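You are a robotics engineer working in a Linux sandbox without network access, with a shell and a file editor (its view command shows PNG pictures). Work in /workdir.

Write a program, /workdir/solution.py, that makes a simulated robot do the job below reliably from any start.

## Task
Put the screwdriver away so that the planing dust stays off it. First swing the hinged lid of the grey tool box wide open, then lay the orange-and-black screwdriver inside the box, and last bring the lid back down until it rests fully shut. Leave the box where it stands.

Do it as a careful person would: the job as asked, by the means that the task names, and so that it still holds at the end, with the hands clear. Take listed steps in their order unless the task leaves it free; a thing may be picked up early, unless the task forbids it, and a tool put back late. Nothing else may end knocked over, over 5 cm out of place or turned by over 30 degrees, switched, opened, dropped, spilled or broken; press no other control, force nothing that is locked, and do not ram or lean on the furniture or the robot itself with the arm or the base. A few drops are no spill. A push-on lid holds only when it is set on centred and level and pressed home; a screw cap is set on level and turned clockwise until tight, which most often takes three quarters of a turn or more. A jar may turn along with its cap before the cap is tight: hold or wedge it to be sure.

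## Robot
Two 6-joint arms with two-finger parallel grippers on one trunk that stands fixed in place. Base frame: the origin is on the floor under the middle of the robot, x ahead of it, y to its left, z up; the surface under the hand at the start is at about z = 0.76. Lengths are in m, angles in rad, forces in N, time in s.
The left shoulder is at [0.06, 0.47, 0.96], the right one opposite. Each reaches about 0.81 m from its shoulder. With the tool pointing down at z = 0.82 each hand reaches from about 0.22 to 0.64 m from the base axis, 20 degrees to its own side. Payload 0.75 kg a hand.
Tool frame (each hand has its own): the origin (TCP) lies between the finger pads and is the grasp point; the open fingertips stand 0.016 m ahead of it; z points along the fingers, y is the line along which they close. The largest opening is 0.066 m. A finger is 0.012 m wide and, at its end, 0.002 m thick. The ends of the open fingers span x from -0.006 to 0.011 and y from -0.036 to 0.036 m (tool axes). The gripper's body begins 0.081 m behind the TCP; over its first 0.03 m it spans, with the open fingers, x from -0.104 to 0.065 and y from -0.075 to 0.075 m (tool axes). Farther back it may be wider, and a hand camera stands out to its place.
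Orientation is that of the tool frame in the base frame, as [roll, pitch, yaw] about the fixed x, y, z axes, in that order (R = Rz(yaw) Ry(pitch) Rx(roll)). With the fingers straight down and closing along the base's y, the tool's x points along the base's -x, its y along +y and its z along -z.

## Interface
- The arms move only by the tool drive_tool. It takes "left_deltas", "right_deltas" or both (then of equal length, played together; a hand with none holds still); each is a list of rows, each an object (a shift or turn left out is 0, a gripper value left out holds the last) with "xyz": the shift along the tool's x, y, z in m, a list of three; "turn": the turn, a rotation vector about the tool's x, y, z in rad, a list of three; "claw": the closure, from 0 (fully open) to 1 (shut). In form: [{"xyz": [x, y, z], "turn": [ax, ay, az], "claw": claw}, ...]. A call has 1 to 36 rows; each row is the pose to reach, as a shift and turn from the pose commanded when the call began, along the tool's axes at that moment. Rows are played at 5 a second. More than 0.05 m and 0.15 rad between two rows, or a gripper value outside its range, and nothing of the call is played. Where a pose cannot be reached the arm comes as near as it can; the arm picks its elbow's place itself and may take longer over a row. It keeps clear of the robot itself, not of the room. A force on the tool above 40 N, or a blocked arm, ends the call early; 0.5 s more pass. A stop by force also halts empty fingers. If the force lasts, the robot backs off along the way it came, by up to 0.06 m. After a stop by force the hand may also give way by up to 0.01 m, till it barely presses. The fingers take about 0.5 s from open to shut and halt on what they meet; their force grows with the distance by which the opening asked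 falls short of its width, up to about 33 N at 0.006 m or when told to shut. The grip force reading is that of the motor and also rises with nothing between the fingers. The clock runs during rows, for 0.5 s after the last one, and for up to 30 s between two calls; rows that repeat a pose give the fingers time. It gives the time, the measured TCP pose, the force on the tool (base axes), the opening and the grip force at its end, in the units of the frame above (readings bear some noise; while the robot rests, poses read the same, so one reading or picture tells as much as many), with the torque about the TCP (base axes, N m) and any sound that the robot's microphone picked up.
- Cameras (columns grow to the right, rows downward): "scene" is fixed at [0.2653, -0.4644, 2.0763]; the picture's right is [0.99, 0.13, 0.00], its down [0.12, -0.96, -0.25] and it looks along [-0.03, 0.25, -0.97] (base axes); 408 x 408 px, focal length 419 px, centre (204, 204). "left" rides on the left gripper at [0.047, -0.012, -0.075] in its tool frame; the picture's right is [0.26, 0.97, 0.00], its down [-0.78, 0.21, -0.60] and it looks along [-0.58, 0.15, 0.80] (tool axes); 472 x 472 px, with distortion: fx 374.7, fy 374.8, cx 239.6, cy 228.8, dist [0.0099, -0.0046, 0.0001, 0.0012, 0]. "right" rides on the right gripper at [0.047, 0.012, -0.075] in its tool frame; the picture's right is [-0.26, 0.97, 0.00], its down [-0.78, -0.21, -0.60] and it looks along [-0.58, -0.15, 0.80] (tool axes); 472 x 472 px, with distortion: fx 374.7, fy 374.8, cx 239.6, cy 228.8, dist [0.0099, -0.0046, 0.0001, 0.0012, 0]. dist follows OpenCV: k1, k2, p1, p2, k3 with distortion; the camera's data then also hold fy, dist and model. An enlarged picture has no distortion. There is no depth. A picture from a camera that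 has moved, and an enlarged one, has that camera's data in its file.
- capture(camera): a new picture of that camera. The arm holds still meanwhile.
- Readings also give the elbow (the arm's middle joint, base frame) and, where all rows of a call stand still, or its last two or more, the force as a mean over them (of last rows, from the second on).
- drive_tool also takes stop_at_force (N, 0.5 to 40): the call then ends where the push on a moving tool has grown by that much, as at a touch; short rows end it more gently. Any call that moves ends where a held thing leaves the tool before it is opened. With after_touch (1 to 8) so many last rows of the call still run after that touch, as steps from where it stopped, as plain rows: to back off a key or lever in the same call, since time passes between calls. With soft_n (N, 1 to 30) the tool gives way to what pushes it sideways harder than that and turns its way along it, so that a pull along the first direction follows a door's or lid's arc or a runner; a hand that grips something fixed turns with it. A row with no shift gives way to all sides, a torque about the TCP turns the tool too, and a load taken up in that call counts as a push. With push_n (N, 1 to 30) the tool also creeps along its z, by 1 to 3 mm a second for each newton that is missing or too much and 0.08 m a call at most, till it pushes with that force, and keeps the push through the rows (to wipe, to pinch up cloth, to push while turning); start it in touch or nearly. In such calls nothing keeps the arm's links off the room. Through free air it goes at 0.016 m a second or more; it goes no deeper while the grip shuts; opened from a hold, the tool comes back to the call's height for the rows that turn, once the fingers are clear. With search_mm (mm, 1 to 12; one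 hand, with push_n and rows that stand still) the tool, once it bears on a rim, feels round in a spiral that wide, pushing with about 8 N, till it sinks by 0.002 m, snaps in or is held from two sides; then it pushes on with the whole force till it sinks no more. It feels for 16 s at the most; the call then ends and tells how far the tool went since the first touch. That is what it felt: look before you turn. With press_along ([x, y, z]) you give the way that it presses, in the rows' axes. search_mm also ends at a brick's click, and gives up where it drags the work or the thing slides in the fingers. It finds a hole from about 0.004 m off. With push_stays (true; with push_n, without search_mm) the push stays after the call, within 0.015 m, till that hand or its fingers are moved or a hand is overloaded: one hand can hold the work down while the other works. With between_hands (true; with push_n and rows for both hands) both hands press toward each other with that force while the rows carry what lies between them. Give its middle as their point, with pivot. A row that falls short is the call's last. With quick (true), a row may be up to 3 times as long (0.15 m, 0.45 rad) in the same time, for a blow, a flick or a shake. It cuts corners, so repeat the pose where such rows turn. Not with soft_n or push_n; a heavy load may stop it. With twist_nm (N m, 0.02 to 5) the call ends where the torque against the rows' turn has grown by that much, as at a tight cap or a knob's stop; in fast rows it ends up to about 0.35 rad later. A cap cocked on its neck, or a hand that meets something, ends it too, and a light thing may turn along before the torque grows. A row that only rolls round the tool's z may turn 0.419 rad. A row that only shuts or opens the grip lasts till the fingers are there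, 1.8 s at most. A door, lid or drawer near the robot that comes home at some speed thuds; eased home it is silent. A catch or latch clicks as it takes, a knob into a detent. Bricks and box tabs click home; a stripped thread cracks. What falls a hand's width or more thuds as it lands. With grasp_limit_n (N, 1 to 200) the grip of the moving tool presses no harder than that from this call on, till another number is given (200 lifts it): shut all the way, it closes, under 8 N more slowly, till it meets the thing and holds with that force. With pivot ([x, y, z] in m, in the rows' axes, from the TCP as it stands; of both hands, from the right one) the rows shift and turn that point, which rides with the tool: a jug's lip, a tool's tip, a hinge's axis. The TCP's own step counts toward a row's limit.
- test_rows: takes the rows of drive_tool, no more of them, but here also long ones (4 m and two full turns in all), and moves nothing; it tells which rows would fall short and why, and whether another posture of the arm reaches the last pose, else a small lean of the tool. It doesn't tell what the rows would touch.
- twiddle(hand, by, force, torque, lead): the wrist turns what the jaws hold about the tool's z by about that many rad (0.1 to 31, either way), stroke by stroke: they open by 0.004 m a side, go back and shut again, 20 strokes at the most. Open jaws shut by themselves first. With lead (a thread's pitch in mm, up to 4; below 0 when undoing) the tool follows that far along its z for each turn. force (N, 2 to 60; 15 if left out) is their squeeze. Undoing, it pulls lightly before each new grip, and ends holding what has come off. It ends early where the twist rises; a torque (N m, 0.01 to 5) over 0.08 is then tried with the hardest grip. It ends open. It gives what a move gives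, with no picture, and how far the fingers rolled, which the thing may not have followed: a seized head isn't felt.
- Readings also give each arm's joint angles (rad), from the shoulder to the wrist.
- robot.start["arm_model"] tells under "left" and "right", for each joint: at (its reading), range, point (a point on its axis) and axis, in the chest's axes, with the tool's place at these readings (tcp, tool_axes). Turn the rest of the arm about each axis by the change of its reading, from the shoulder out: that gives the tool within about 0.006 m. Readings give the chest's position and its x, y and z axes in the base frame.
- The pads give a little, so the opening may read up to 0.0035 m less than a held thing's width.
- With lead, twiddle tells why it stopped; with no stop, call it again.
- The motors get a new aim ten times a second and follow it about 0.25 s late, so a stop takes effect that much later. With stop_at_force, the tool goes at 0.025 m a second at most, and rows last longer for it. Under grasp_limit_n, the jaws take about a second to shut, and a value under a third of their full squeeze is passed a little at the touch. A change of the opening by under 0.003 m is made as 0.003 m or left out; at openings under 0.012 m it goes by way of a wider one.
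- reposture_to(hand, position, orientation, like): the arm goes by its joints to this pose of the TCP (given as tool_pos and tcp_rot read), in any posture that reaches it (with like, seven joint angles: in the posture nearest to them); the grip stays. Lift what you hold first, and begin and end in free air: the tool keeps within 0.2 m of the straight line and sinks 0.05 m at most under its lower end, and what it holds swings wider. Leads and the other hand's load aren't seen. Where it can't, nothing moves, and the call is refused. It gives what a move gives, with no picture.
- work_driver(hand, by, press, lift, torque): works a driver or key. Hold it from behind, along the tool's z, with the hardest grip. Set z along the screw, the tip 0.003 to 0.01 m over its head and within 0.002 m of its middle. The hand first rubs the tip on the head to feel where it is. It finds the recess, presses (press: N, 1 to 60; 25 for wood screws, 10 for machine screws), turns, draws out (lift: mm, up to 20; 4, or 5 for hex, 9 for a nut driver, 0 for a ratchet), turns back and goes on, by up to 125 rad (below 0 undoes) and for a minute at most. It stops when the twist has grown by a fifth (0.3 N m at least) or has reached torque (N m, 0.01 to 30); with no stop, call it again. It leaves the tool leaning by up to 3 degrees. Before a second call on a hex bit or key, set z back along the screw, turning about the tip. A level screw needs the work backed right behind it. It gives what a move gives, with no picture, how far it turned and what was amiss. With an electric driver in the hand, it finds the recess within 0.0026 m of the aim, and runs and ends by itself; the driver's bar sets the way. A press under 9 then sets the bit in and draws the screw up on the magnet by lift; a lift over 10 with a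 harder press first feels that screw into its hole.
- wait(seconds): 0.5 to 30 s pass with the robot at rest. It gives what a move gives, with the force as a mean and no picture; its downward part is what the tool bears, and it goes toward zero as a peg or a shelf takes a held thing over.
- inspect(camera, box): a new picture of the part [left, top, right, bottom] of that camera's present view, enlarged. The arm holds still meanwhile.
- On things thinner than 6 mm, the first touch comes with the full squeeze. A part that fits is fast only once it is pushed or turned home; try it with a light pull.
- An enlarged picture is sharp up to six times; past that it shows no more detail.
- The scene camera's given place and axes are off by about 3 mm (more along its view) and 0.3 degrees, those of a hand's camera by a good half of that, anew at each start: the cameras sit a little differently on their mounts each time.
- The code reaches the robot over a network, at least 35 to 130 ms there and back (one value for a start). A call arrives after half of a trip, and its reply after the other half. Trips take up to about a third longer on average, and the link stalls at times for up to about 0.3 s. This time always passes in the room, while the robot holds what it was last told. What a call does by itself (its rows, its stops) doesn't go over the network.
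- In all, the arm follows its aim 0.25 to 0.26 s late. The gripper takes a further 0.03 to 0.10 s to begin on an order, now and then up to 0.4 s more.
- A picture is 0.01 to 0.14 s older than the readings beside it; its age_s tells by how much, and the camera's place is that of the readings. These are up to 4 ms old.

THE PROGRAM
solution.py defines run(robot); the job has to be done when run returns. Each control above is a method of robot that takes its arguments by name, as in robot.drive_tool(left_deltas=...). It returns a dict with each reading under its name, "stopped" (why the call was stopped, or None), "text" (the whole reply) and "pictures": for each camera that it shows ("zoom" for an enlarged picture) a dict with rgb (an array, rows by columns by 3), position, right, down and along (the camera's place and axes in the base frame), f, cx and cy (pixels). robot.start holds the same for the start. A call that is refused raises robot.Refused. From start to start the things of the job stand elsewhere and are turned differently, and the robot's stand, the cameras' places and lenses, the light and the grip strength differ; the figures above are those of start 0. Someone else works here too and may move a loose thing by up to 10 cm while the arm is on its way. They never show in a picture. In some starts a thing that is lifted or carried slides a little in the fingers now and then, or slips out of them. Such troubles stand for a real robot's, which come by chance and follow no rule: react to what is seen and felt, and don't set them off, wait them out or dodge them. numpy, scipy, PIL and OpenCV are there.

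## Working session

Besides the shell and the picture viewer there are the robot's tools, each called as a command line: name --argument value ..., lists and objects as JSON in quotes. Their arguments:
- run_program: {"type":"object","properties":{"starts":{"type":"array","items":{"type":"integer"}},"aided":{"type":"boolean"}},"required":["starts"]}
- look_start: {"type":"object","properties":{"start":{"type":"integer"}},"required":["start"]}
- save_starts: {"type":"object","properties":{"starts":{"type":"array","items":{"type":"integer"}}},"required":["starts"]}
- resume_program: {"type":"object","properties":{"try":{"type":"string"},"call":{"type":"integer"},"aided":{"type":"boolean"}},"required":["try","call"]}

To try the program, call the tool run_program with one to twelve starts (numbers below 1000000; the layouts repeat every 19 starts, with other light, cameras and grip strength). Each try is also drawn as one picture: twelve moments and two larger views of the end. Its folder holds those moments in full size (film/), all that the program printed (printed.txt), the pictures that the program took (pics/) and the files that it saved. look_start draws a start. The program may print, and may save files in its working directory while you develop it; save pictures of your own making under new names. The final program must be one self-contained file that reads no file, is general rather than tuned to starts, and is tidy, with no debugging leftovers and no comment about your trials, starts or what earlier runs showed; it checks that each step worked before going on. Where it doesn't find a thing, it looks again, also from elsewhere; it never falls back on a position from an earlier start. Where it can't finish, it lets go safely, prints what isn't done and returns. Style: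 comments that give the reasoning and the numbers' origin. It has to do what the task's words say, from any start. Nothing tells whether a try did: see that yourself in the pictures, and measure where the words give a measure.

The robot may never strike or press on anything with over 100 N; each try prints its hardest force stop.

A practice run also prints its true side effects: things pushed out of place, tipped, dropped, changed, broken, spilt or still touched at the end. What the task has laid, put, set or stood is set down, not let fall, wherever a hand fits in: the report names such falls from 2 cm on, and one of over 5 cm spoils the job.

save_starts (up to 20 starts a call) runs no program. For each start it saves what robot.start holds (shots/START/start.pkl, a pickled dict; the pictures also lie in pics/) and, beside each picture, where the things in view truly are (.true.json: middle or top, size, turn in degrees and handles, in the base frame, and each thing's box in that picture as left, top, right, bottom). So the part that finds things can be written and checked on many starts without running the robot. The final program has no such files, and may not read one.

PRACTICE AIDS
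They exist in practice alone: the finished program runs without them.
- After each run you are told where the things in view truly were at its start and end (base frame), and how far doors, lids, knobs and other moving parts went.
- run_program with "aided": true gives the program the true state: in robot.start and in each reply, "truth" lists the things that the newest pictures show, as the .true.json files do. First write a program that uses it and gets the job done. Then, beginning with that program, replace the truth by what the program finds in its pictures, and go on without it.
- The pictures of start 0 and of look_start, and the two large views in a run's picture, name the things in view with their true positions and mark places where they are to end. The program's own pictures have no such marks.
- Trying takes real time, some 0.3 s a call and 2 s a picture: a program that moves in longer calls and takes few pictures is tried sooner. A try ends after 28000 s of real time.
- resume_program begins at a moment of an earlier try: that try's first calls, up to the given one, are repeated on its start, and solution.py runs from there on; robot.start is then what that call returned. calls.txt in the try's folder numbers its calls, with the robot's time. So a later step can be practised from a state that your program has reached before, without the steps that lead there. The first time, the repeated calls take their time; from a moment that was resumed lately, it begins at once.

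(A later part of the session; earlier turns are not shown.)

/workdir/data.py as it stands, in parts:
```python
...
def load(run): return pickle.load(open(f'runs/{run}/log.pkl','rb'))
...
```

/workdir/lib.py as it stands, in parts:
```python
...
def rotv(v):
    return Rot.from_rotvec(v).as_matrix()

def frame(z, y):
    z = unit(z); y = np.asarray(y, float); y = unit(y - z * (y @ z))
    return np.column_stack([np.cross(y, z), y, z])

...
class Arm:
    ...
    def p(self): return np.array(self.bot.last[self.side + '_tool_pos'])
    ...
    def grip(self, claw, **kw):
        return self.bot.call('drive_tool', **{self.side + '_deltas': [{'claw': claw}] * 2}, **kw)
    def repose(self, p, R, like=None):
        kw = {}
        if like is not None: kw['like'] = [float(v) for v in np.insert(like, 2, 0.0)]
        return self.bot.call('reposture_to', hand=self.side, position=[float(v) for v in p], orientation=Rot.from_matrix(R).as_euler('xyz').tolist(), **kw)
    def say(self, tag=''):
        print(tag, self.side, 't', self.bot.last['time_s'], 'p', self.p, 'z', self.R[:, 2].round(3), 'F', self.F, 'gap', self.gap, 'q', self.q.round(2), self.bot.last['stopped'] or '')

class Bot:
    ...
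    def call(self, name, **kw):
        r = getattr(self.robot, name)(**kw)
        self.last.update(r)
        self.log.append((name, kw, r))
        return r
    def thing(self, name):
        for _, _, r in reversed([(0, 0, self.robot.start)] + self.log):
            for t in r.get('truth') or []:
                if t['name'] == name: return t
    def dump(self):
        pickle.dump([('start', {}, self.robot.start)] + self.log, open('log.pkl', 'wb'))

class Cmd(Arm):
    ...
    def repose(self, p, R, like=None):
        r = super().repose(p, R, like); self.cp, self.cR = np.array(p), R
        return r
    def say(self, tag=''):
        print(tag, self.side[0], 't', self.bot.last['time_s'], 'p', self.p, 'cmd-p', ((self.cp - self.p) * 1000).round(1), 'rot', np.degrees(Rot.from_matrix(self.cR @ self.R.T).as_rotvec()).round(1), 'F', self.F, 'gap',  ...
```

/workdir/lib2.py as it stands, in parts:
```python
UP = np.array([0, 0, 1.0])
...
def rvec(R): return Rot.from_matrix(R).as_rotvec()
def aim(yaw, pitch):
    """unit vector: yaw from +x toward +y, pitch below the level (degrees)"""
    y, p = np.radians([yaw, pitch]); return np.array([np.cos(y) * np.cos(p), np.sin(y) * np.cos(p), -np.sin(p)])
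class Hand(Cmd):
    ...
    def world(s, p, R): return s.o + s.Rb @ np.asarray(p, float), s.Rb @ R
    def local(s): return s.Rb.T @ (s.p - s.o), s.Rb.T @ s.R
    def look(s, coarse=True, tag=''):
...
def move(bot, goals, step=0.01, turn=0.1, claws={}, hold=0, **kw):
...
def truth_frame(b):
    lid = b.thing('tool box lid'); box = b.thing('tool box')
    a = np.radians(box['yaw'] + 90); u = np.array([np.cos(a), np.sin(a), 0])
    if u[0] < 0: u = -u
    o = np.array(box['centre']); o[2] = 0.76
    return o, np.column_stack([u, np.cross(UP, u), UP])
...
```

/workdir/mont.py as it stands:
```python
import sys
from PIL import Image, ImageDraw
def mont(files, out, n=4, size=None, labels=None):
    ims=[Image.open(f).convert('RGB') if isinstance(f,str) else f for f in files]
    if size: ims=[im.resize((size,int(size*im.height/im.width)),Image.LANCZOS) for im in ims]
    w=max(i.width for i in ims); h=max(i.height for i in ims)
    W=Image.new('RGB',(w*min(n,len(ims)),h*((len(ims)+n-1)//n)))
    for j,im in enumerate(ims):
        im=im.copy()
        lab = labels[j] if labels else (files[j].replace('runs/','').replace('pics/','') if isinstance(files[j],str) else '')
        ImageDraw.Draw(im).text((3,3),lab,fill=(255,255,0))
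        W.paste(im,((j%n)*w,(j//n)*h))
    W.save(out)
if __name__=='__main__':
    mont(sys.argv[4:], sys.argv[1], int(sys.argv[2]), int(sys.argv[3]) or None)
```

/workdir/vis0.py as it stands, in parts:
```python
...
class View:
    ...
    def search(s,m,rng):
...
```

View /workdir/view/a.png

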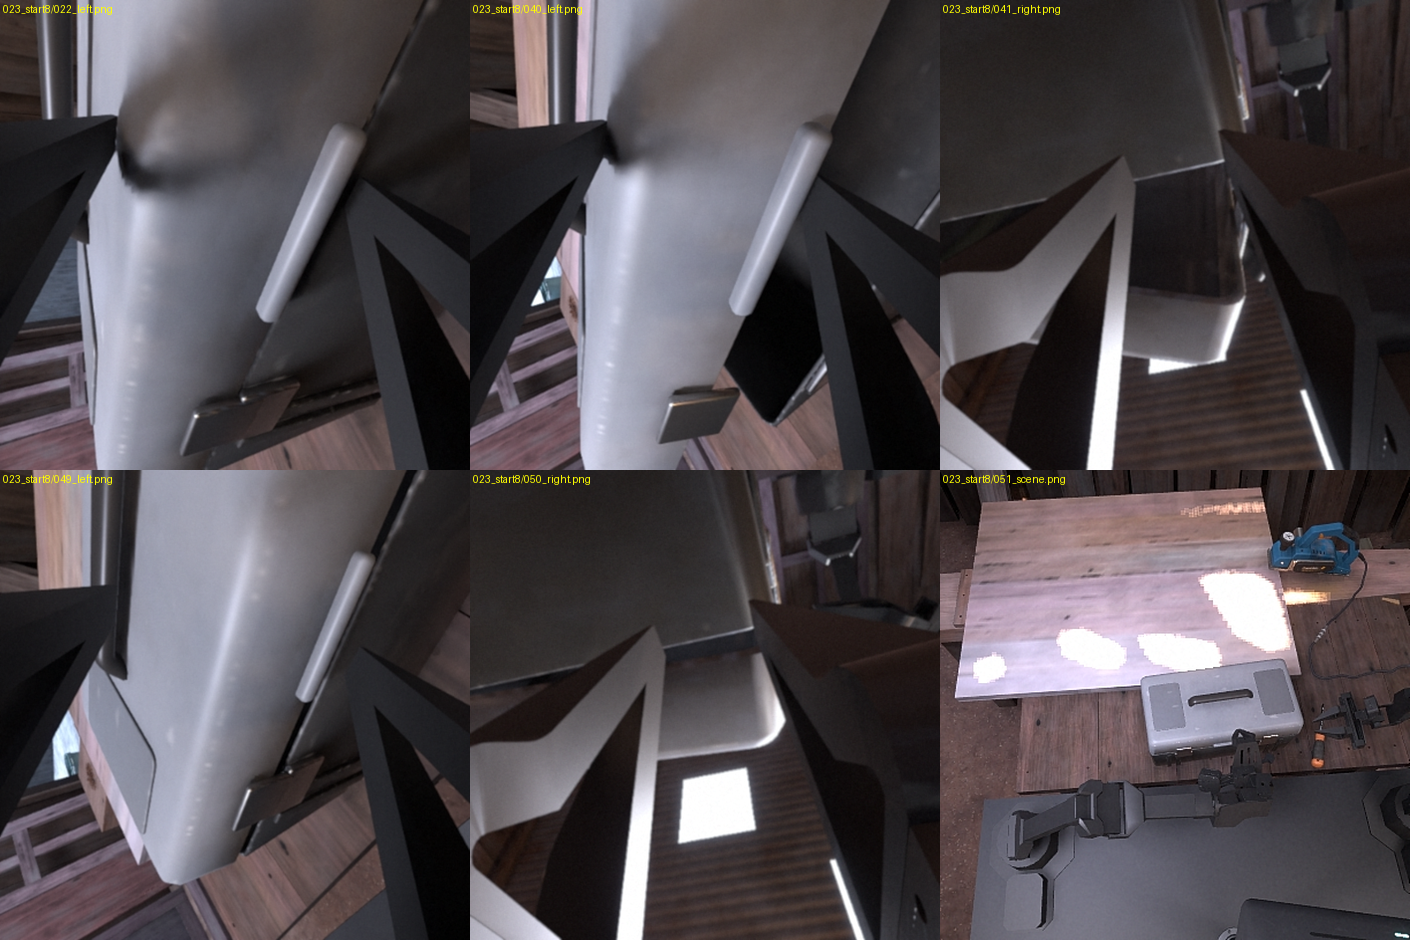

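```bash
cd /workdir
cat > exp15.py <<'E'
import warnings; warnings.filterwarnings('ignore')
def run(robot):
    b = Bot(robot); A, B = Hand(b, 'left'), Hand(b, 'right')
    def test(H, poses):
        rows = [{'xyz': (H.cR.T @ (p - H.cp)).tolist(), 'turn': rvec(H.cR.T @ R).tolist()} for p, R in poses]
        return robot.test_rows(**{H.side + '_deltas': rows})
    zB = aim(90, 8); RB = frame(zB, np.cross(UP, zB))
    B.repose(np.array([0.30, -0.25, 1.0]), RB)
    r = test(B, [(np.array([0.23, -0.25, z]), RB) for z in np.arange(0.92, 0.82, -0.01)])
    print({k: v for k, v in r.items() if k != 'truth'})
    r = test(B, [(np.array([0.33, -0.25, z]), RB) for z in np.arange(0.92, 0.82, -0.01)])
    print({k: v for k, v in r.items() if k != 'truth'})
    import re
    for pitch in (0, 8, 14):
        for yaw in (70, 80, 90, 100, 110):
            z = aim(yaw, pitch); R = frame(z, np.cross(UP, z)); out = []
            for h in (0.87, 0.85, 0.83):
                xs = np.arange(0.35, 0.18, -0.005)
                t = test(B, [(np.array([0.35, -0.25, 0.95]), R)] + [(np.array([x, -0.25, h]), R) for x in xs])['text']
                m = re.search(r'rows? (\d+)', t); out.append(round(xs[int(m.group(1)) - 2], 3) if m else None)
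            print('B pitch', pitch, 'yaw', yaw, 'first failing x at z .87 .85 .83', *out)
    zA = aim(0, 20); RA = frame(zA, UP)
    A.repose(np.array([0.2, 0.05, 1.05]), RA); A.say()
    for pitch in (0, 10, 20):
        for x in (0.14, 0.2, 0.26, 0.3):
            R = frame(aim(0, pitch), UP); zs = np.arange(0.96, 0.83, -0.004)
            t = test(A, [(np.array([x, 0.05, 1.0]), R)] + [(np.array([x, 0.05, h]), R) for h in zs])['text']
            m = re.search(r'rows? (\d+)', t); print('A pitch', pitch, 'x', x, round(zs[int(m.group(1)) - 2], 3) if m else None, t[:150] if x == .14 else '')
E
cat lib.py visx.py lib2.py exp15.py > solution.py
```

```text
(no output)
```

run_program --starts '[8]' --aided true

```text
start 8: the program ran to its end; ended at 11 s after 61 calls; force stops 0; side effects: none; picture: runs/024_start8/film.png
truly, at the start (base frame, m): tool box lid middle [0.364, -0.022, 0.927], turned to -0.0 degrees (shut 0.0, open 105.0); cross screwdriver middle [0.313, -0.323, 0.775], turned -18.0 degrees; tool box middle [0.365, -0.022, 0.821], turned -87.0 degrees
truly, at the end (base frame, m): tool box lid middle [0.364, -0.022, 0.927], turned to -0.0 degrees (shut 0.0, open 105.0); cross screwdriver middle [0.313, -0.323, 0.775], turned -18.0 degrees; tool box middle [0.365, -0.022, 0.821], turned -87.0 degrees; taped cord splice middle [0.651, -0.398, 0.767], turned 138.0 degrees
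truly, parts that move: tool box lid turns from 0 (shut) to 105 (open) degrees: -0 at the start, -0 to -0 on the way, -0 at the end
, 8, 9, 10, 11 (row 4: joint 6 at its end (1 is at the shoulder); short by 0.01 m and 0.0 rad; no clear posture reaches the last pose from here; it does with the tool turned by [-0.367, 0.052, 0.367] rad about the base axes)', 'right hand would fall short': 'row 4, 5, 6, 7, 8, 9, 10, 11 (row 4: joint 6 at its end (1 is at the shoulder); short by 0.01 m and 0.0 rad; no clear posture reaches the last pose from here; it does with the tool turned by [-0.367, 0.052, 0.367] rad about the base axes)', 'pictures': {}}
{'stopped': None, 'text': 'every row is in reach', 'every row is in reach': '', 'pictures': {}}
B pitch 0 yaw 70 first failing x at z .87 .85 .83 0.35 0.35 0.35
B pitch 0 yaw 80 first failing x at z .87 .85 .83 0.335 0.35 0.35
B pitch 0 yaw 90 first failing x at z .87 .85 .83 0.3 0.315 0.33
B pitch 0 yaw 100 first failing x at z .87 .85 .83 0.265 0.28 0.295
B pitch 0 yaw 110 first failing x at z .87 .85 .83 0.23 0.245 0.26
B pitch 8 yaw 70 first failing x at z .87 .85 .83 0.335 0.35 0.35
B pitch 8 yaw 80 first failing x at z .87 .85 .83 0.3 0.325 0.345
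B pitch 8 yaw 90 first failing x at z .87 .85 .83 0.265 0.29 0.31
B pitch 8 yaw 100 first failing x at z .87 .85 .83 0.23 0.255 0.275
B pitch 8 yaw 110 first failing x at z .87 .85 .83 0.195 0.22 0.24
B pitch 14 yaw 70 first failing x at z .87 .85 .83 0.305 0.33 0.35
B pitch 14 yaw 80 first failing x at z .87 .85 .83 0.27 0.3 0.32
B pitch 14 yaw 90 first failing x at z .87 .85 .83 0.235 0.265 0.285
B pitch 14 yaw 100 first failing x at z .87 .85 .83 0.2 0.23 0.255
B pitch 14 yaw 110 first failing x at z .87 .85 .83 None 0.21 0.22
 l t 10.2 p [0.2003 0.0507 1.0481] cmd-p [-0.3 -0.7  1.9] rot [-0.4 -0.5 -0.4] F [-1.2 -3.8  5.6] gap 0.0659 q [ 1.68  0.3   1.65 -1.19  1.55  0.39] 
A pitch 0 x 0.14 0.908 left hand would fall short: row 15, 16, 17, 18, 19, 20, 21, 22, 23, 24, 25, 26, 27, 28, 29, 30, 31, 32, 33, 34 (row 15: the arm would meet the robot's
A pitch 0 x 0.2 0.908 
A pitch 0 x 0.26 0.908 
A pitch 0 x 0.3 0.872 
A pitch 10 x 0.14 0.892 left hand would fall short: row 19, 20, 21, 22, 23, 24, 25, 26, 27, 28, 29, 30, 31, 32, 33, 34 (row 19: the arm would meet the robot's body; short by 
A pitch 10 x 0.2 0.892 
A pitch 10 x 0.26 0.892 
A pitch 10 x 0.3 0.848 
A pitch 20 x 0.14 0.876 left hand would fall short: row 23, 24, 25, 26, 27, 28, 29, 30, 31, 32, 33, 34 (row 23: the arm would meet the robot's body; short by 0.006 m and 0.0 
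A pitch 20 x 0.2 0.876 
A pitch 20 x 0.26 0.876 
A pitch 20 x 0.3 None
```

```bash
cd /workdir && python3 -c "
import pickle,numpy as np
np.set_printoptions(precision=3,suppress=True,linewidth=200)
s=pickle.load(open('shots/0/start.pkl','rb'))
m=s['arm_model']['left']
for k in m: print(k, m[k])
print(s.keys())
"; cat runs/024_start8/printed.txt | head -3 | cut -c1-600; cat runs/023_start8/printed.txt | grep -n "'B" | head -3; python3 - <<'E'
import pickle
L=pickle.load(open('/workdir/runs/023_start8/log.pkl','rb'))
for i in (3,15,25,29): print(L[i][2]['right_joint angles'], L[i][2]['right_tool_pos'])
print(L[29][2]['text'])
print(L[29][2]['truth'])
E
```

```text
at [0.00209, -0.28868, 0.0, 1.41721, -0.00105, 2.02231, 0.00297]
range [[-3.05433, 3.05433], [-1.81514, 1.22173], [0.0, 0.0], [0.03491, 3.10669], [-3.05433, 3.05433], [-1.8326, 2.19911], [-3.05433, 3.05433]]
point [[0.06, 0.47, -0.0481], [0.06, 0.47, 0.0], [0.06, 0.47, 0.0], [0.0317, 0.4701, 0.3045], [0.2124, 0.4697, 0.3902], [0.3028, 0.4695, 0.433], [0.3018, 0.4696, 0.3282]]
axis [[0.0, 0.0, -1.0], [0.0021, 1.0, 0.0], [0.0, 0.0, 0.0], [0.0021, 1.0, 0.0], [-0.9037, 0.0019, -0.4281], [0.0016, 1.0, 0.001], [0.0091, -0.001, 1.0]]
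slides [False, False, False, False, False, False, False]
tcp [0.301, 0.4697, 0.2332]
tool_axes [[-1.0, -0.0021, 0.0083], [-0.0021, 1.0, 0.001], [-0.0083, 0.001, -1.0]]
dict_keys(['stopped', 'text', 'time_s', 'left_tool_pos', 'left_tcp_rot', 'left_force', 'left_wrist_torque', 'left_finger_gap', 'left_gripper_force', 'left_joint angles', 'left_elbow', 'right_tool_pos', 'right_tcp_rot', 'right_force', 'right_wrist_torque', 'right_finger_gap', 'right_gripper_force', 'right_joint angles', 'right_elbow', 'chest position', 'chest axes', 'pictures', 'arm_model'])
{'stopped': None, 'text': 'right hand would fall short: row 4, 5, 6, 7, 8, 9, 10, 11 (row 4: joint 6 at its end (1 is at the shoulder); short by 0.01 m and 0.0 rad; no clear posture reaches the last pose from here; it does with the tool turned by [-0.367, 0.052, 0.367] rad about the base axes)', 'right hand would fall short': 'row 4, 5, 6, 7, 8, 9, 10, 11 (row 4: joint 6 at its end (1 is at the shoulder); short by 0.01 m and 0.0 rad; no clear posture reaches the last pose from here; it does with the tool turned by [-0.367, 0.052, 0.367] rad about the base axes)', 'pictures': {}}
{'stopped': None, 'text': 'every row is in reach', 'every row is in reach': '', 'pictures': {}}
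B pitch 0 yaw 70 first failing x at z .87 .85 .83 0.35 0.35 0.35
[-0.11, 0.475, 0.0, 2.428, 1.377, 1.473, -2.897] [0.3082, -0.3011, 0.8801]
[0.012, 0.564, 0.0, 2.477, 1.555, 1.44, -3.021] [0.298, -0.2692, 0.857]
[0.14, 0.524, 0.0, 2.477, 1.696, 1.384, -3.0] [0.3036, -0.239, 0.8599]
[0.148, 0.574, 0.0, 2.468, 1.719, 1.381, -3.035] [0.3038, -0.2376, 0.8464]
time_s: 30.3
left_tool_pos: [0.2574, -0.0469, 0.9497]
left_tcp_rot: [-1.906, 0.036, -1.503]
left_force: [0.1, 11.0, -11.5]
left_wrist_torque: [-0.37, 0.22, -0.05]
left_finger_gap: 0.057
left_gripper_force: 26.2
left_joint angles: [1.553, 0.787, 0.0, 1.173, -1.237, 1.501, -2.793]
left_elbow: [0.0642, 0.215, 1.1301]
right_tool_pos: [0.3038, -0.2376, 0.8464]
right_tcp_rot: [3.098, 1.396, -1.634]
right_force: [-9.9, -12.7, 10.0]
right_wrist_torque: [-0.29, 0.03, -0.1]
right_finger_gap: 0.0256
right_gripper_force: 0.1
right_joint angles: [0.148, 0.574, 0.0, 2.468, 1.719, 1.381, -3.035]
right_elbow: [0.2709, -0.439, 1.1801]
left joints allow a turn about the tool's z of: [0.175, -5.76]
right joints allow a turn about the tool's z of: [6.109, 0.0]
chest position: [0.0001, 0.0001, 0.96]
chest axes: [[1.0, 0.0, 0.0], [0.0, 1.0, 0.0], [0.0, 0.0, 1.0]]
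stops so far: 1, the hardest at 40 N
[{'name': 'tool box lid', 'centre': [0.372, -0.015, 0.939], 'handles': [[0.263, -0.022, 0.915]], 'moves': 'turns', 'axis': [-0.06, 1.0, 0.0], 'pivot': [0.474, -0.009, 0.885], 'now': 6.5, 'shut_open': [0.0, 105.0]}, {'name': 'cross screwdriver', 'centre': [0.313, -0.323, 0.775], 'size': [0.204, 0.034, 0.031], 'yaw': -18.0, 'tilt': 0, 'foot_top_z': [0.76, 0.791], 'handles': [[0.259, -0.306, 0.775]]}, {'name': 'tool box', 'centre': [0.368, -0.015, 0.822], 'size': [0.4, 0.208, 0.123], 'yaw': -86.0, 'tilt': 0, 'foot_top_z': [0.76, 0.883]}]
```

```bash
cd /workdir
cat > exp15.py <<'E'
import warnings, re; warnings.filterwarnings('ignore')
def run(robot):
    b = Bot(robot); A, B = Hand(b, 'left'), Hand(b, 'right')
    def test(H, poses):
        rows = [{'xyz': (H.cR.T @ (p - H.cp)).tolist(), 'turn': rvec(H.cR.T @ R).tolist()} for p, R in poses]
        return robot.test_rows(**{H.side + '_deltas': rows})
    for name, f in (('side', lambda z: frame(z, UP)), ('side-30', lambda z: frame(z, UP) @ rotv([0, 0, 0.5])), ('side+30', lambda z: frame(z, UP) @ rotv([0, 0, -0.5]))):
      B.repose(np.array([0.30, -0.25, 1.0]), f(aim(90, 8))); B.say(name); print(B.R[:, 0])
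      for pitch in (5, 12):
        for yaw in (80, 90, 100):
            z = aim(yaw, pitch); R = f(z); out = []
            for h in (0.87, 0.85, 0.83):
                xs = np.arange(0.35, 0.18, -0.005)
                t = test(B, [(np.array([0.35, -0.25, 0.95]), R)] + [(np.array([x, -0.25, h]), R) for x in xs])['text']
                m = re.search(r'rows? (\d+)', t); out.append((round(xs[int(m.group(1)) - 2], 3), re.search(r'\(row \d+: (.{12})', t).group(1)) if m else None)
            print('B pitch', pitch, 'yaw', yaw, *[o and '%.3f %s' % o for o in out])
E
cat lib.py visx.py lib2.py exp15.py > solution.py
```

```text
(no output)
```

run_program --starts '[8]' --aided true

```text
start 8: the program ran to its end; ended at 10 s after 57 calls; force stops 0; side effects: none; picture: runs/025_start8/film.png
truly, at the start (base frame, m): tool box lid middle [0.364, -0.022, 0.927], turned to -0.0 degrees (shut 0.0, open 105.0); cross screwdriver middle [0.313, -0.323, 0.775], turned -18.0 degrees; tool box middle [0.365, -0.022, 0.821], turned -87.0 degrees
truly, at the end (base frame, m): tool box lid middle [0.364, -0.022, 0.927], turned to -0.0 degrees (shut 0.0, open 105.0); cross screwdriver middle [0.313, -0.323, 0.775], turned -18.0 degrees; tool box middle [0.365, -0.022, 0.821], turned -87.0 degrees; taped cord splice middle [0.651, -0.398, 0.767], turned 138.0 degrees
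truly, parts that move: tool box lid turns from 0 (shut) to 105 (open) degrees: -0 at the start, -0 to -0 on the way, -0 at the end
side r t 2.6 p [ 0.2999 -0.2493  0.9928] cmd-p [ 0.1 -0.7  7.2] rot [ 0.4 -1.3 -0.6] F [13.8  1.6 -7.1] gap 0.0659 q [ 0.09  0.    2.48  1.54  1.4  -0.88] 
[-0.9997 -0.0106  0.023 ]
B pitch 5 yaw 80 0.225 the arm woul 0.230 the arm woul 0.235 the arm woul
B pitch 5 yaw 90 0.200 the arm woul 0.200 the arm woul 0.210 the arm woul
B pitch 5 yaw 100 0.190 the arm woul 0.190 the arm woul 0.190 the arm woul
B pitch 12 yaw 80 0.210 the arm woul 0.225 the arm woul 0.230 the arm woul
B pitch 12 yaw 90 0.200 the arm woul 0.200 the arm woul 0.205 the arm woul
B pitch 12 yaw 100 0.190 the arm woul 0.190 the arm woul 0.190 the arm woul
side-30 r t 5.5 p [ 0.3004 -0.2494  0.9928] cmd-p [-0.4 -0.6  7.2] rot [ 0.4 -0.8 -0.4] F [ 8.8  0.8 -6.1] gap 0.0659 q [ 0.09  0.    2.48  1.55  1.4  -0.39] 
[-0.8714  0.0642  0.4864]
B pitch 5 yaw 80 0.240 the arm woul 0.240 the arm woul 0.240 the arm woul
B pitch 5 yaw 90 0.225 the arm woul 0.225 the arm woul 0.225 the arm woul
B pitch 5 yaw 100 0.215 the arm woul 0.215 the arm woul 0.215 the arm woul
B pitch 12 yaw 80 0.240 the arm woul 0.240 the arm woul 0.240 the arm woul
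B pitch 12 yaw 90 0.225 the arm woul 0.225 the arm woul 0.225 the arm woul
B pitch 12 yaw 100 0.205 the arm woul 0.215 the arm woul 0.215 the arm woul
side+30 r t 8.7 p [ 0.3003 -0.2497  0.9928] cmd-p [-0.3 -0.3  7.2] rot [ 0.4 -1.7 -0.1] F [ 5.4  1.1 -6.3] gap 0.0659 q [ 0.09  0.    2.48  1.55  1.4  -1.38] 
[-0.8914 -0.072  -0.4475]
B pitch 5 yaw 80 0.225 the arm woul 0.245 the arm woul 0.250 the arm woul
B pitch 5 yaw 90 0.195 the arm woul 0.230 the arm woul 0.235 the arm woul
B pitch 5 yaw 100 None 0.215 the arm woul 0.220 the arm woul
B pitch 12 yaw 80 0.215 the arm woul 0.225 the arm woul 0.250 the arm woul
B pitch 12 yaw 90 0.185 the arm woul 0.195 the arm woul 0.235 the arm woul
B pitch 12 yaw 100 None None 0.220 the arm woul
```

```bash
cd /workdir
cat > exp16.py <<'E'
import warnings, re; warnings.filterwarnings('ignore')
def run(robot):
    b = Bot(robot); A, B = Hand(b, 'left'), Hand(b, 'right')
    try: go(b, A, B)
    finally: b.dump()
def go(b, A, B):
    b.call('capture', camera='scene')
    A.o, A.Rb = truth_frame(b); B.o, B.Rb = truth_frame(b)
    def say(t):
        x = b.thing('tool box')
        print(t, 'A', ((A.cp - A.p) * 1000).round(0), A.F, A.gap, 'z %.1f' % (A.p[2] * 1000), 'B', ((B.cp - B.p) * 1000).round(0), B.F, 'z %.1f' % (B.p[2] * 1000), x['centre'], x['yaw'], x['tilt'], 'lid', b.thing('tool box lid')['now'], [l for l in b.last['text'].split('\n') if 'sound' in l or 'hear' in l or 'click' in l] or '', (b.last['stopped'] or '')[:40])
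    yaw = np.degrees(np.arctan2(B.Rb[1, 0], B.Rb[0, 0]))
    zB = aim(90 - min(yaw, 0) / 2, 8); RB = frame(zB, UP)
    pB = np.array([-0.068, -0.2, 0.108]) - zB * 0.016
    B.repose(*B.world(pB + [0, -0.08, 0.12], RB)); B.go(*B.world(pB + [0, -0.07, 0.03], RB))
    B.look()
    zA = aim(0, 20); RA = frame(zA, UP)
    pA = np.array([-0.104, -0.015, 0.1205]) - zA * 0.016 + RA[:, 1] * 0.033
    A.repose(*A.world(pA + [-0.08, 0, 0.10], RA)); A.go(*A.world(pA + [-0.07, 0, 0.04], RA))
    A.look()
    def near(H, d, p, R, step=0.01):
        P, Q = H.world(p + d, R)
        H.go(H.cp + P - H.p, Q @ H.R.T @ H.cR, step=step); H.look(False)
        e = H.local()[0] - p; print('     off', (e * 1000).round(1), np.degrees(rvec(H.local()[1] @ R.T)).round(1)); return e
    near(A, [-0.035, 0, 0.025], pA, RA)
    near(A, [-0.015, 0, 0.012], pA, RA)
    near(B, [0, -0.03, 0.012], pB, RB)
    B.grip(1.0)
    near(B, [0, -0.006, 0.002], pB, RB)
    for k in range(3):
        e = near(A, [-0.014, 0, 0], pA, RA, 0.004)
        if e[2] < 0.0015: break
    for k in range(3):
        A.go(A.cp + A.Rb @ [0.002 - e[0], 0, 0], step=0.004); A.look(False); e = A.local()[0] - pA; print('     off', (e * 1000).round(1))
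        if e[0] > -0.002: break
    say('in')
    A.grip(1.0); say('pinched')
    if not 0.054 < A.gap < 0.063: return
    def both(a, bb, **kw): move(b, {A: (A.cp + A.Rb @ np.array(a), A.cR), B: (B.cp + B.Rb @ np.array(bb), B.cR)}, **kw)
    both([0, 0, 0.008], [0, 0.012, 0], step=0.003); say('touch')
    both([0, 0, 0.008], [0, 0.010, -0.003], step=0.003); say('squeeze')
    for k in range(1, 10):
        both([0, 0, 0.008], [0, 0.0015, -0.004], step=0.003); say(str(k))
        if b.thing('tool box lid')['now'] > 1 or b.last['stopped'] or b.thing('tool box')['tilt'] > 4: break
    b.call('capture', camera='left'); b.call('capture', camera='right')
E
cat lib.py visx.py lib2.py exp16.py > solution.py
```

```text
(no output)
```

run_program --starts '[8,10,0]' --aided true

```text
start 8: the program crashed; ended at 17 s after 16 calls; force stops 0; side effects: none; picture: runs/026_start8/film.png
truly, at the start (base frame, m): tool box lid middle [0.364, -0.022, 0.927], turned to -0.0 degrees (shut 0.0, open 105.0); cross screwdriver middle [0.313, -0.323, 0.775], turned -18.0 degrees; tool box middle [0.365, -0.022, 0.821], turned -87.0 degrees
truly, at the end (base frame, m): tool box lid middle [0.364, -0.022, 0.927], turned to -0.0 degrees (shut 0.0, open 105.0); cross screwdriver middle [0.313, -0.323, 0.775], turned -18.0 degrees; tool box middle [0.365, -0.022, 0.821], turned -87.0 degrees; taped cord splice middle [0.651, -0.398, 0.767], turned 138.0 degrees
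truly, parts that move: tool box lid turns from 0 (shut) to 105 (open) degrees: -0 at the start, -0 to -0 on the way, -0 at the end
  look right  x [-1.8 -0.5  3.5] [ 2.2 -1.2  2.8] share 0.79 sd [3.7 0.9 0.6] tcp [ -69.3 -286.5  143.8]
  look left  x [ 3.3  8.9 -8.3] [1.4 4.6 2.1] share 0.78 sd [1.3 0.8 1. ] tcp [-176.2   -6.   186.3]
  look left  x [2.4 0.3 2.3] [-0.2  0.   0.1] share 0.72 sd [1.  0.7 0.7] tcp [-140.4  -14.   182.2]
     off [-32.7   1.   25.3] [0.2 0.4 0.2]
  look left  x [-0.3  1.3  2. ] [-0.1  0.1  0.4] share 0.70 sd [0.9 0.6 0.6] tcp [-123.2  -13.8  171.3]
     off [-15.5   1.2  14.3] [-0.4 -0.1  0.2]
  look right  x [ 2.4  0.4 -0.3] [-0.6  0.   0.1] share 0.74 sd [1.8 0.6 0.3] tcp [ -63.3 -246.7  124.2]
     off [  4.7 -30.9  14. ] [-0.3 -0.3 -0.1]
Traceback (most recent call last):
  File "solution.py", line 329, in run
    try: go(b, A, B)
         ~~^^^^^^^^^
  File "solution.py", line 354, in go
    near(B, [0, -0.006, 0.002], pB, RB)
    ~~~~^^^^^^^^^^^^^^^^^^^^^^^^^^^^^^^
  File "solution.py", line 348, in near
    H.go(H.cp + P - H.p, Q @ H.R.T @ H.cR, step=step); H.look(False)
                                                       ~~~~~~^^^^^^^
  File "solution.py", line 293, in look
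    print('  look', s.side, tag, 'x', (v.x[:3] * 1000).round(1), np.degrees(v.x[3:]).round(1), 'share %.2f' % v.share, 'sd', (np.sqrt(np.diag(v.cov))[:3] * 1000).round(1), 'tcp', (s.local()[0] * 1000).round(1))
                                                                                                              ^^^^^^^
AttributeError: 'View' object has no attribute 'share'. Did you mean: 'score'?

start 10: the program crashed; ended at 17 s after 16 calls; force stops 0; side effects: none; picture: runs/026_start10/film.png
truly, at the start (base frame, m): tool box lid middle [0.393, 0.015, 0.927], turned to -0.0 degrees (shut 0.0, open 105.0); cross screwdriver middle [0.417, -0.255, 0.775], turned 172.0 degrees; tool box middle [0.394, 0.015, 0.821], turned -87.0 degrees
truly, at the end (base frame, m): tool box lid middle [0.393, 0.015, 0.927], turned to -0.0 degrees (shut 0.0, open 105.0); cross screwdriver middle [0.417, -0.255, 0.775], turned 172.0 degrees; tool box middle [0.394, 0.015, 0.821], turned -87.0 degrees; taped cord splice middle [0.701, -0.398, 0.767], turned 138.0 degrees
truly, parts that move: tool box lid turns from 0 (shut) to 105 (open) degrees: -0 at the start, -0 to -0 on the way, -0 at the end
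  look right  x [ 8.  -8.2 -8.3] [-1.5  1.7 -5. ] share 0.83 sd [2.6 0.6 0.5] tcp [ -62.5 -295.5  131.8]
  look left  x [12.  16.4 -3.9] [0.9 1.4 5.3] share 0.82 sd [1.1 0.6 0.9] tcp [-166.8    0.8  191.4]
  look left  x [ 2.5 -3.6 -0. ] [-0.3 -0.1 -0. ] share 0.80 sd [1.  1.  0.8] tcp [-140.8  -17.8  181. ]
     off [-33.1  -2.8  24.1] [-0.1 -0.1  0.3]
  look left  x [-2.1  2.1  1.4] [-0.3 -0.3  0.2] share 0.66 sd [1.2 0.7 0.6] tcp [-125.2  -12.9  169.8]
     off [-17.5   2.1  12.8] [-0.4 -0.3  0.2]
  look right  x [-2.6  1.1  1.5] [-0.8 -0.1  0.4] share 0.81 sd [1.7 0.7 0.3] tcp [ -72.2 -246.   123.9]
     off [ -4.2 -30.2  13.7] [-0.8  0.2  0.4]
Traceback (most recent call last):
  File "solution.py", line 329, in run
    try: go(b, A, B)
         ~~^^^^^^^^^
  File "solution.py", line 354, in go
    near(B, [0, -0.006, 0.002], pB, RB)
    ~~~~^^^^^^^^^^^^^^^^^^^^^^^^^^^^^^^
  File "solution.py", line 348, in near
    H.go(H.cp + P - H.p, Q @ H.R.T @ H.cR, step=step); H.look(False)
                                                       ~~~~~~^^^^^^^
  File "solution.py", line 293, in look
    print('  look', s.side, tag, 'x', (v.x[:3] * 1000).round(1), np.degrees(v.x[3:]).round(1), 'share %.2f' % v.share, 'sd', (np.sqrt(np.diag(v.cov))[:3] * 1000).round(1), 'tcp', (s.local()[0] * 1000).round(1))
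                                                                                                              ^^^^^^^
AttributeError: 'View' object has no attribute 'share'. Did you mean: 'score'?

start 0: the program crashed; ended at 17 s after 16 calls; force stops 0; side effects: none; picture: runs/026_start0/film.png
truly, at the start (base frame, m): tool box lid middle [0.334, 0.026, 0.927], turned to -0.0 degrees (shut 0.0, open 105.0); cross screwdriver middle [0.409, -0.5, 0.775], turned -123.0 degrees; tool box middle [0.335, 0.026, 0.821], turned -100.0 degrees
truly, at the end (base frame, m): tool box lid middle [0.334, 0.026, 0.927], turned to -0.0 degrees (shut 0.0, open 105.0); cross screwdriver middle [0.409, -0.5, 0.775], turned -123.0 degrees; tool box middle [0.335, 0.026, 0.821], turned -100.0 degrees
truly, parts that move: tool box lid turns from 0 (shut) to 105 (open) degrees: -0 at the start, -0 to -0 on the way, -0 at the end
  look right  x [5.3 0.9 1. ] [ 1.2  5.1 -0.3] share 0.76 sd [0.7 0.7 0.5] tcp [ -63.8 -286.4  139. ]
  look left  x [-6.1 -8.8  6.8] [-0.2 -2.3 -0.4] share 0.79 sd [1.6 0.6 1.2] tcp [-185.3  -24.6  202.3]
  look left  x [ 1.5  1.9 -2.8] [-0.1  0.4 -0.6] share 0.74 sd [0.9 0.6 0.7] tcp [-141.5  -11.9  179. ]
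     off [-33.8   3.1  22.1] [-0.2  0.6 -0.6]
  look left  x [-0.8  0.9 -1.4] [-0.1 -0.3 -0.1] share 0.73 sd [1.  0.7 0.5] tcp [-124.8  -10.1  163.6]
     off [-17.1   4.9   6.7] [ 0.9 -0.3  0. ]
  look right  x [-3.3 -0.5 -0.9] [-0.6 -0.3 -0.8] share 0.81 sd [1.8 0.9 0.3] tcp [ -70.6 -245.9  122.9]
     off [ -3.9 -30.1  12.7] [-0.6  0.1 -0.8]
Traceback (most recent call last):
  File "solution.py", line 329, in run
    try: go(b, A, B)
         ~~^^^^^^^^^
  File "solution.py", line 354, in go
    near(B, [0, -0.006, 0.002], pB, RB)
    ~~~~^^^^^^^^^^^^^^^^^^^^^^^^^^^^^^^
  File "solution.py", line 348, in near
    H.go(H.cp + P - H.p, Q @ H.R.T @ H.cR, step=step); H.look(False)
                                                       ~~~~~~^^^^^^^
  File "solution.py", line 293, in look
    print('  look', s.side, tag, 'x', (v.x[:3] * 1000).round(1), np.degrees(v.x[3:]).round(1), 'share %.2f' % v.share, 'sd', (np.sqrt(np.diag(v.cov))[:3] * 1000).round(1), 'tcp', (s.local()[0] * 1000).round(1))
                                                                                                              ^^^^^^^
AttributeError: 'View' object has no attribute 'share'. Did you mean: 'score'?
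```

```bash
cd /workdir && ls runs/026_start10/pics/*.png | xargs -n1 basename | tr '\n' ' '; python3 mont.py view/a.png 3 470 runs/026_start10/ov_right01.png runs/026_start10/ov_right02.png $(ls runs/026_start10/pics/*right.png | tail -1) runs/026_start10/ov_left0{1,2,3}.png
```

```text
000_left.png 000_right.png 000_scene.png 001_scene.png 004_right.png 008_left.png 010_left.png 012_left.png 015_right.png 018_right.png 
```

View /workdir/view/a.png

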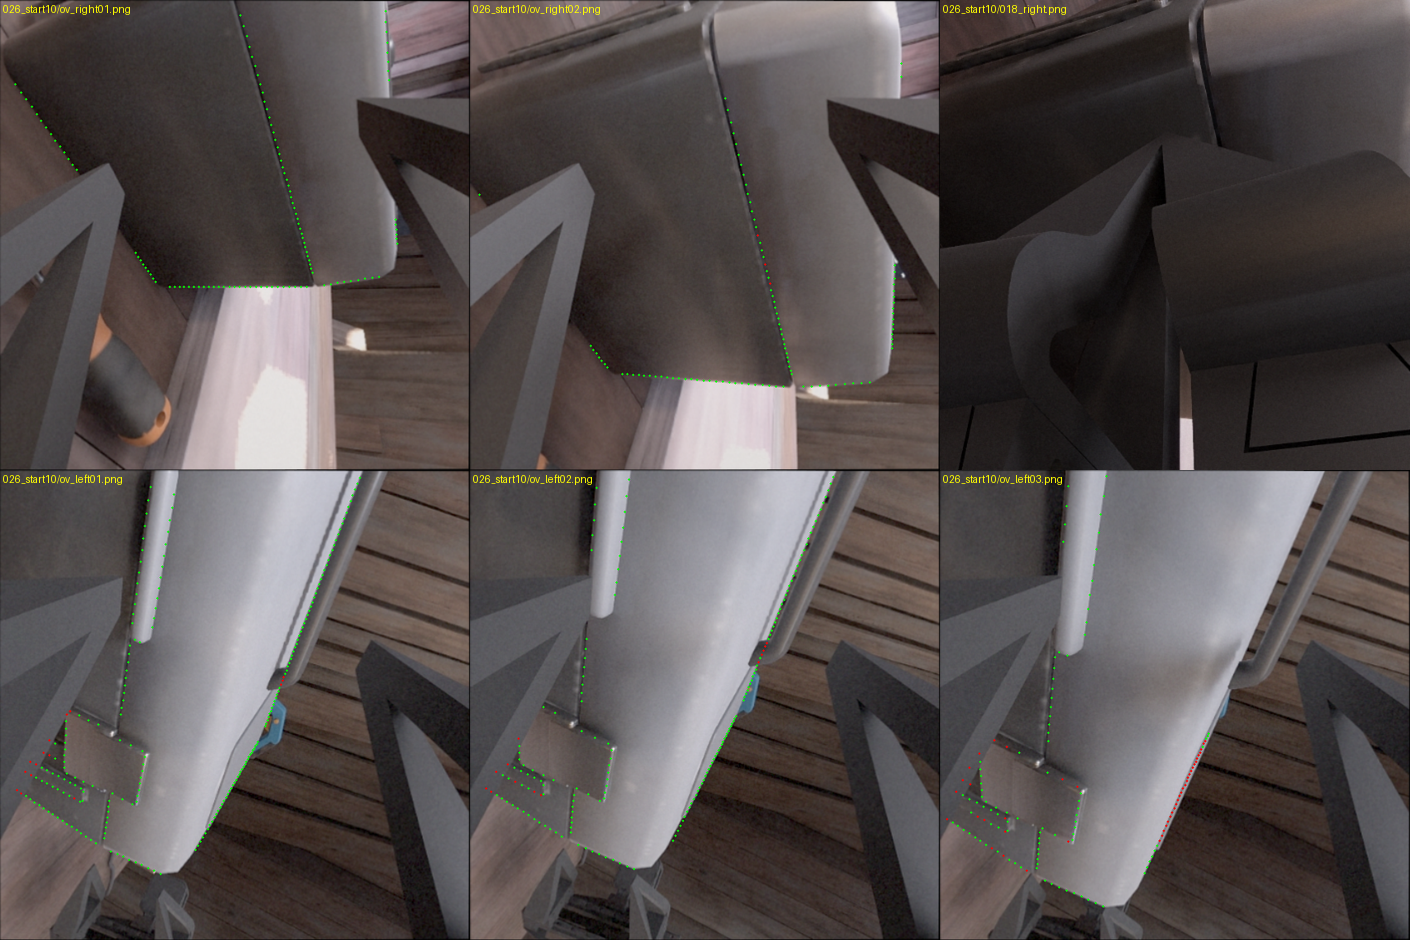

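```bash
cd /workdir && python3 - <<'E'
s=open('exp16.py').read()
s=s.replace("""    near(B, [0, -0.03, 0.012], pB, RB)
    B.grip(1.0)
    near(B, [0, -0.006, 0.002], pB, RB)
""","""    near(B, [0, -0.025, 0.010], pB, RB)
    P, Q = B.world(pB + [0, -0.005, 0], RB); B.go(B.cp + P - B.p, Q @ B.R.T @ B.cR, step=0.005, claw=1.0)
""")
open('exp16.py','w').write(s)
E
cat lib.py visx.py lib2.py exp16.py > solution.py
```

```text
(no output)
```

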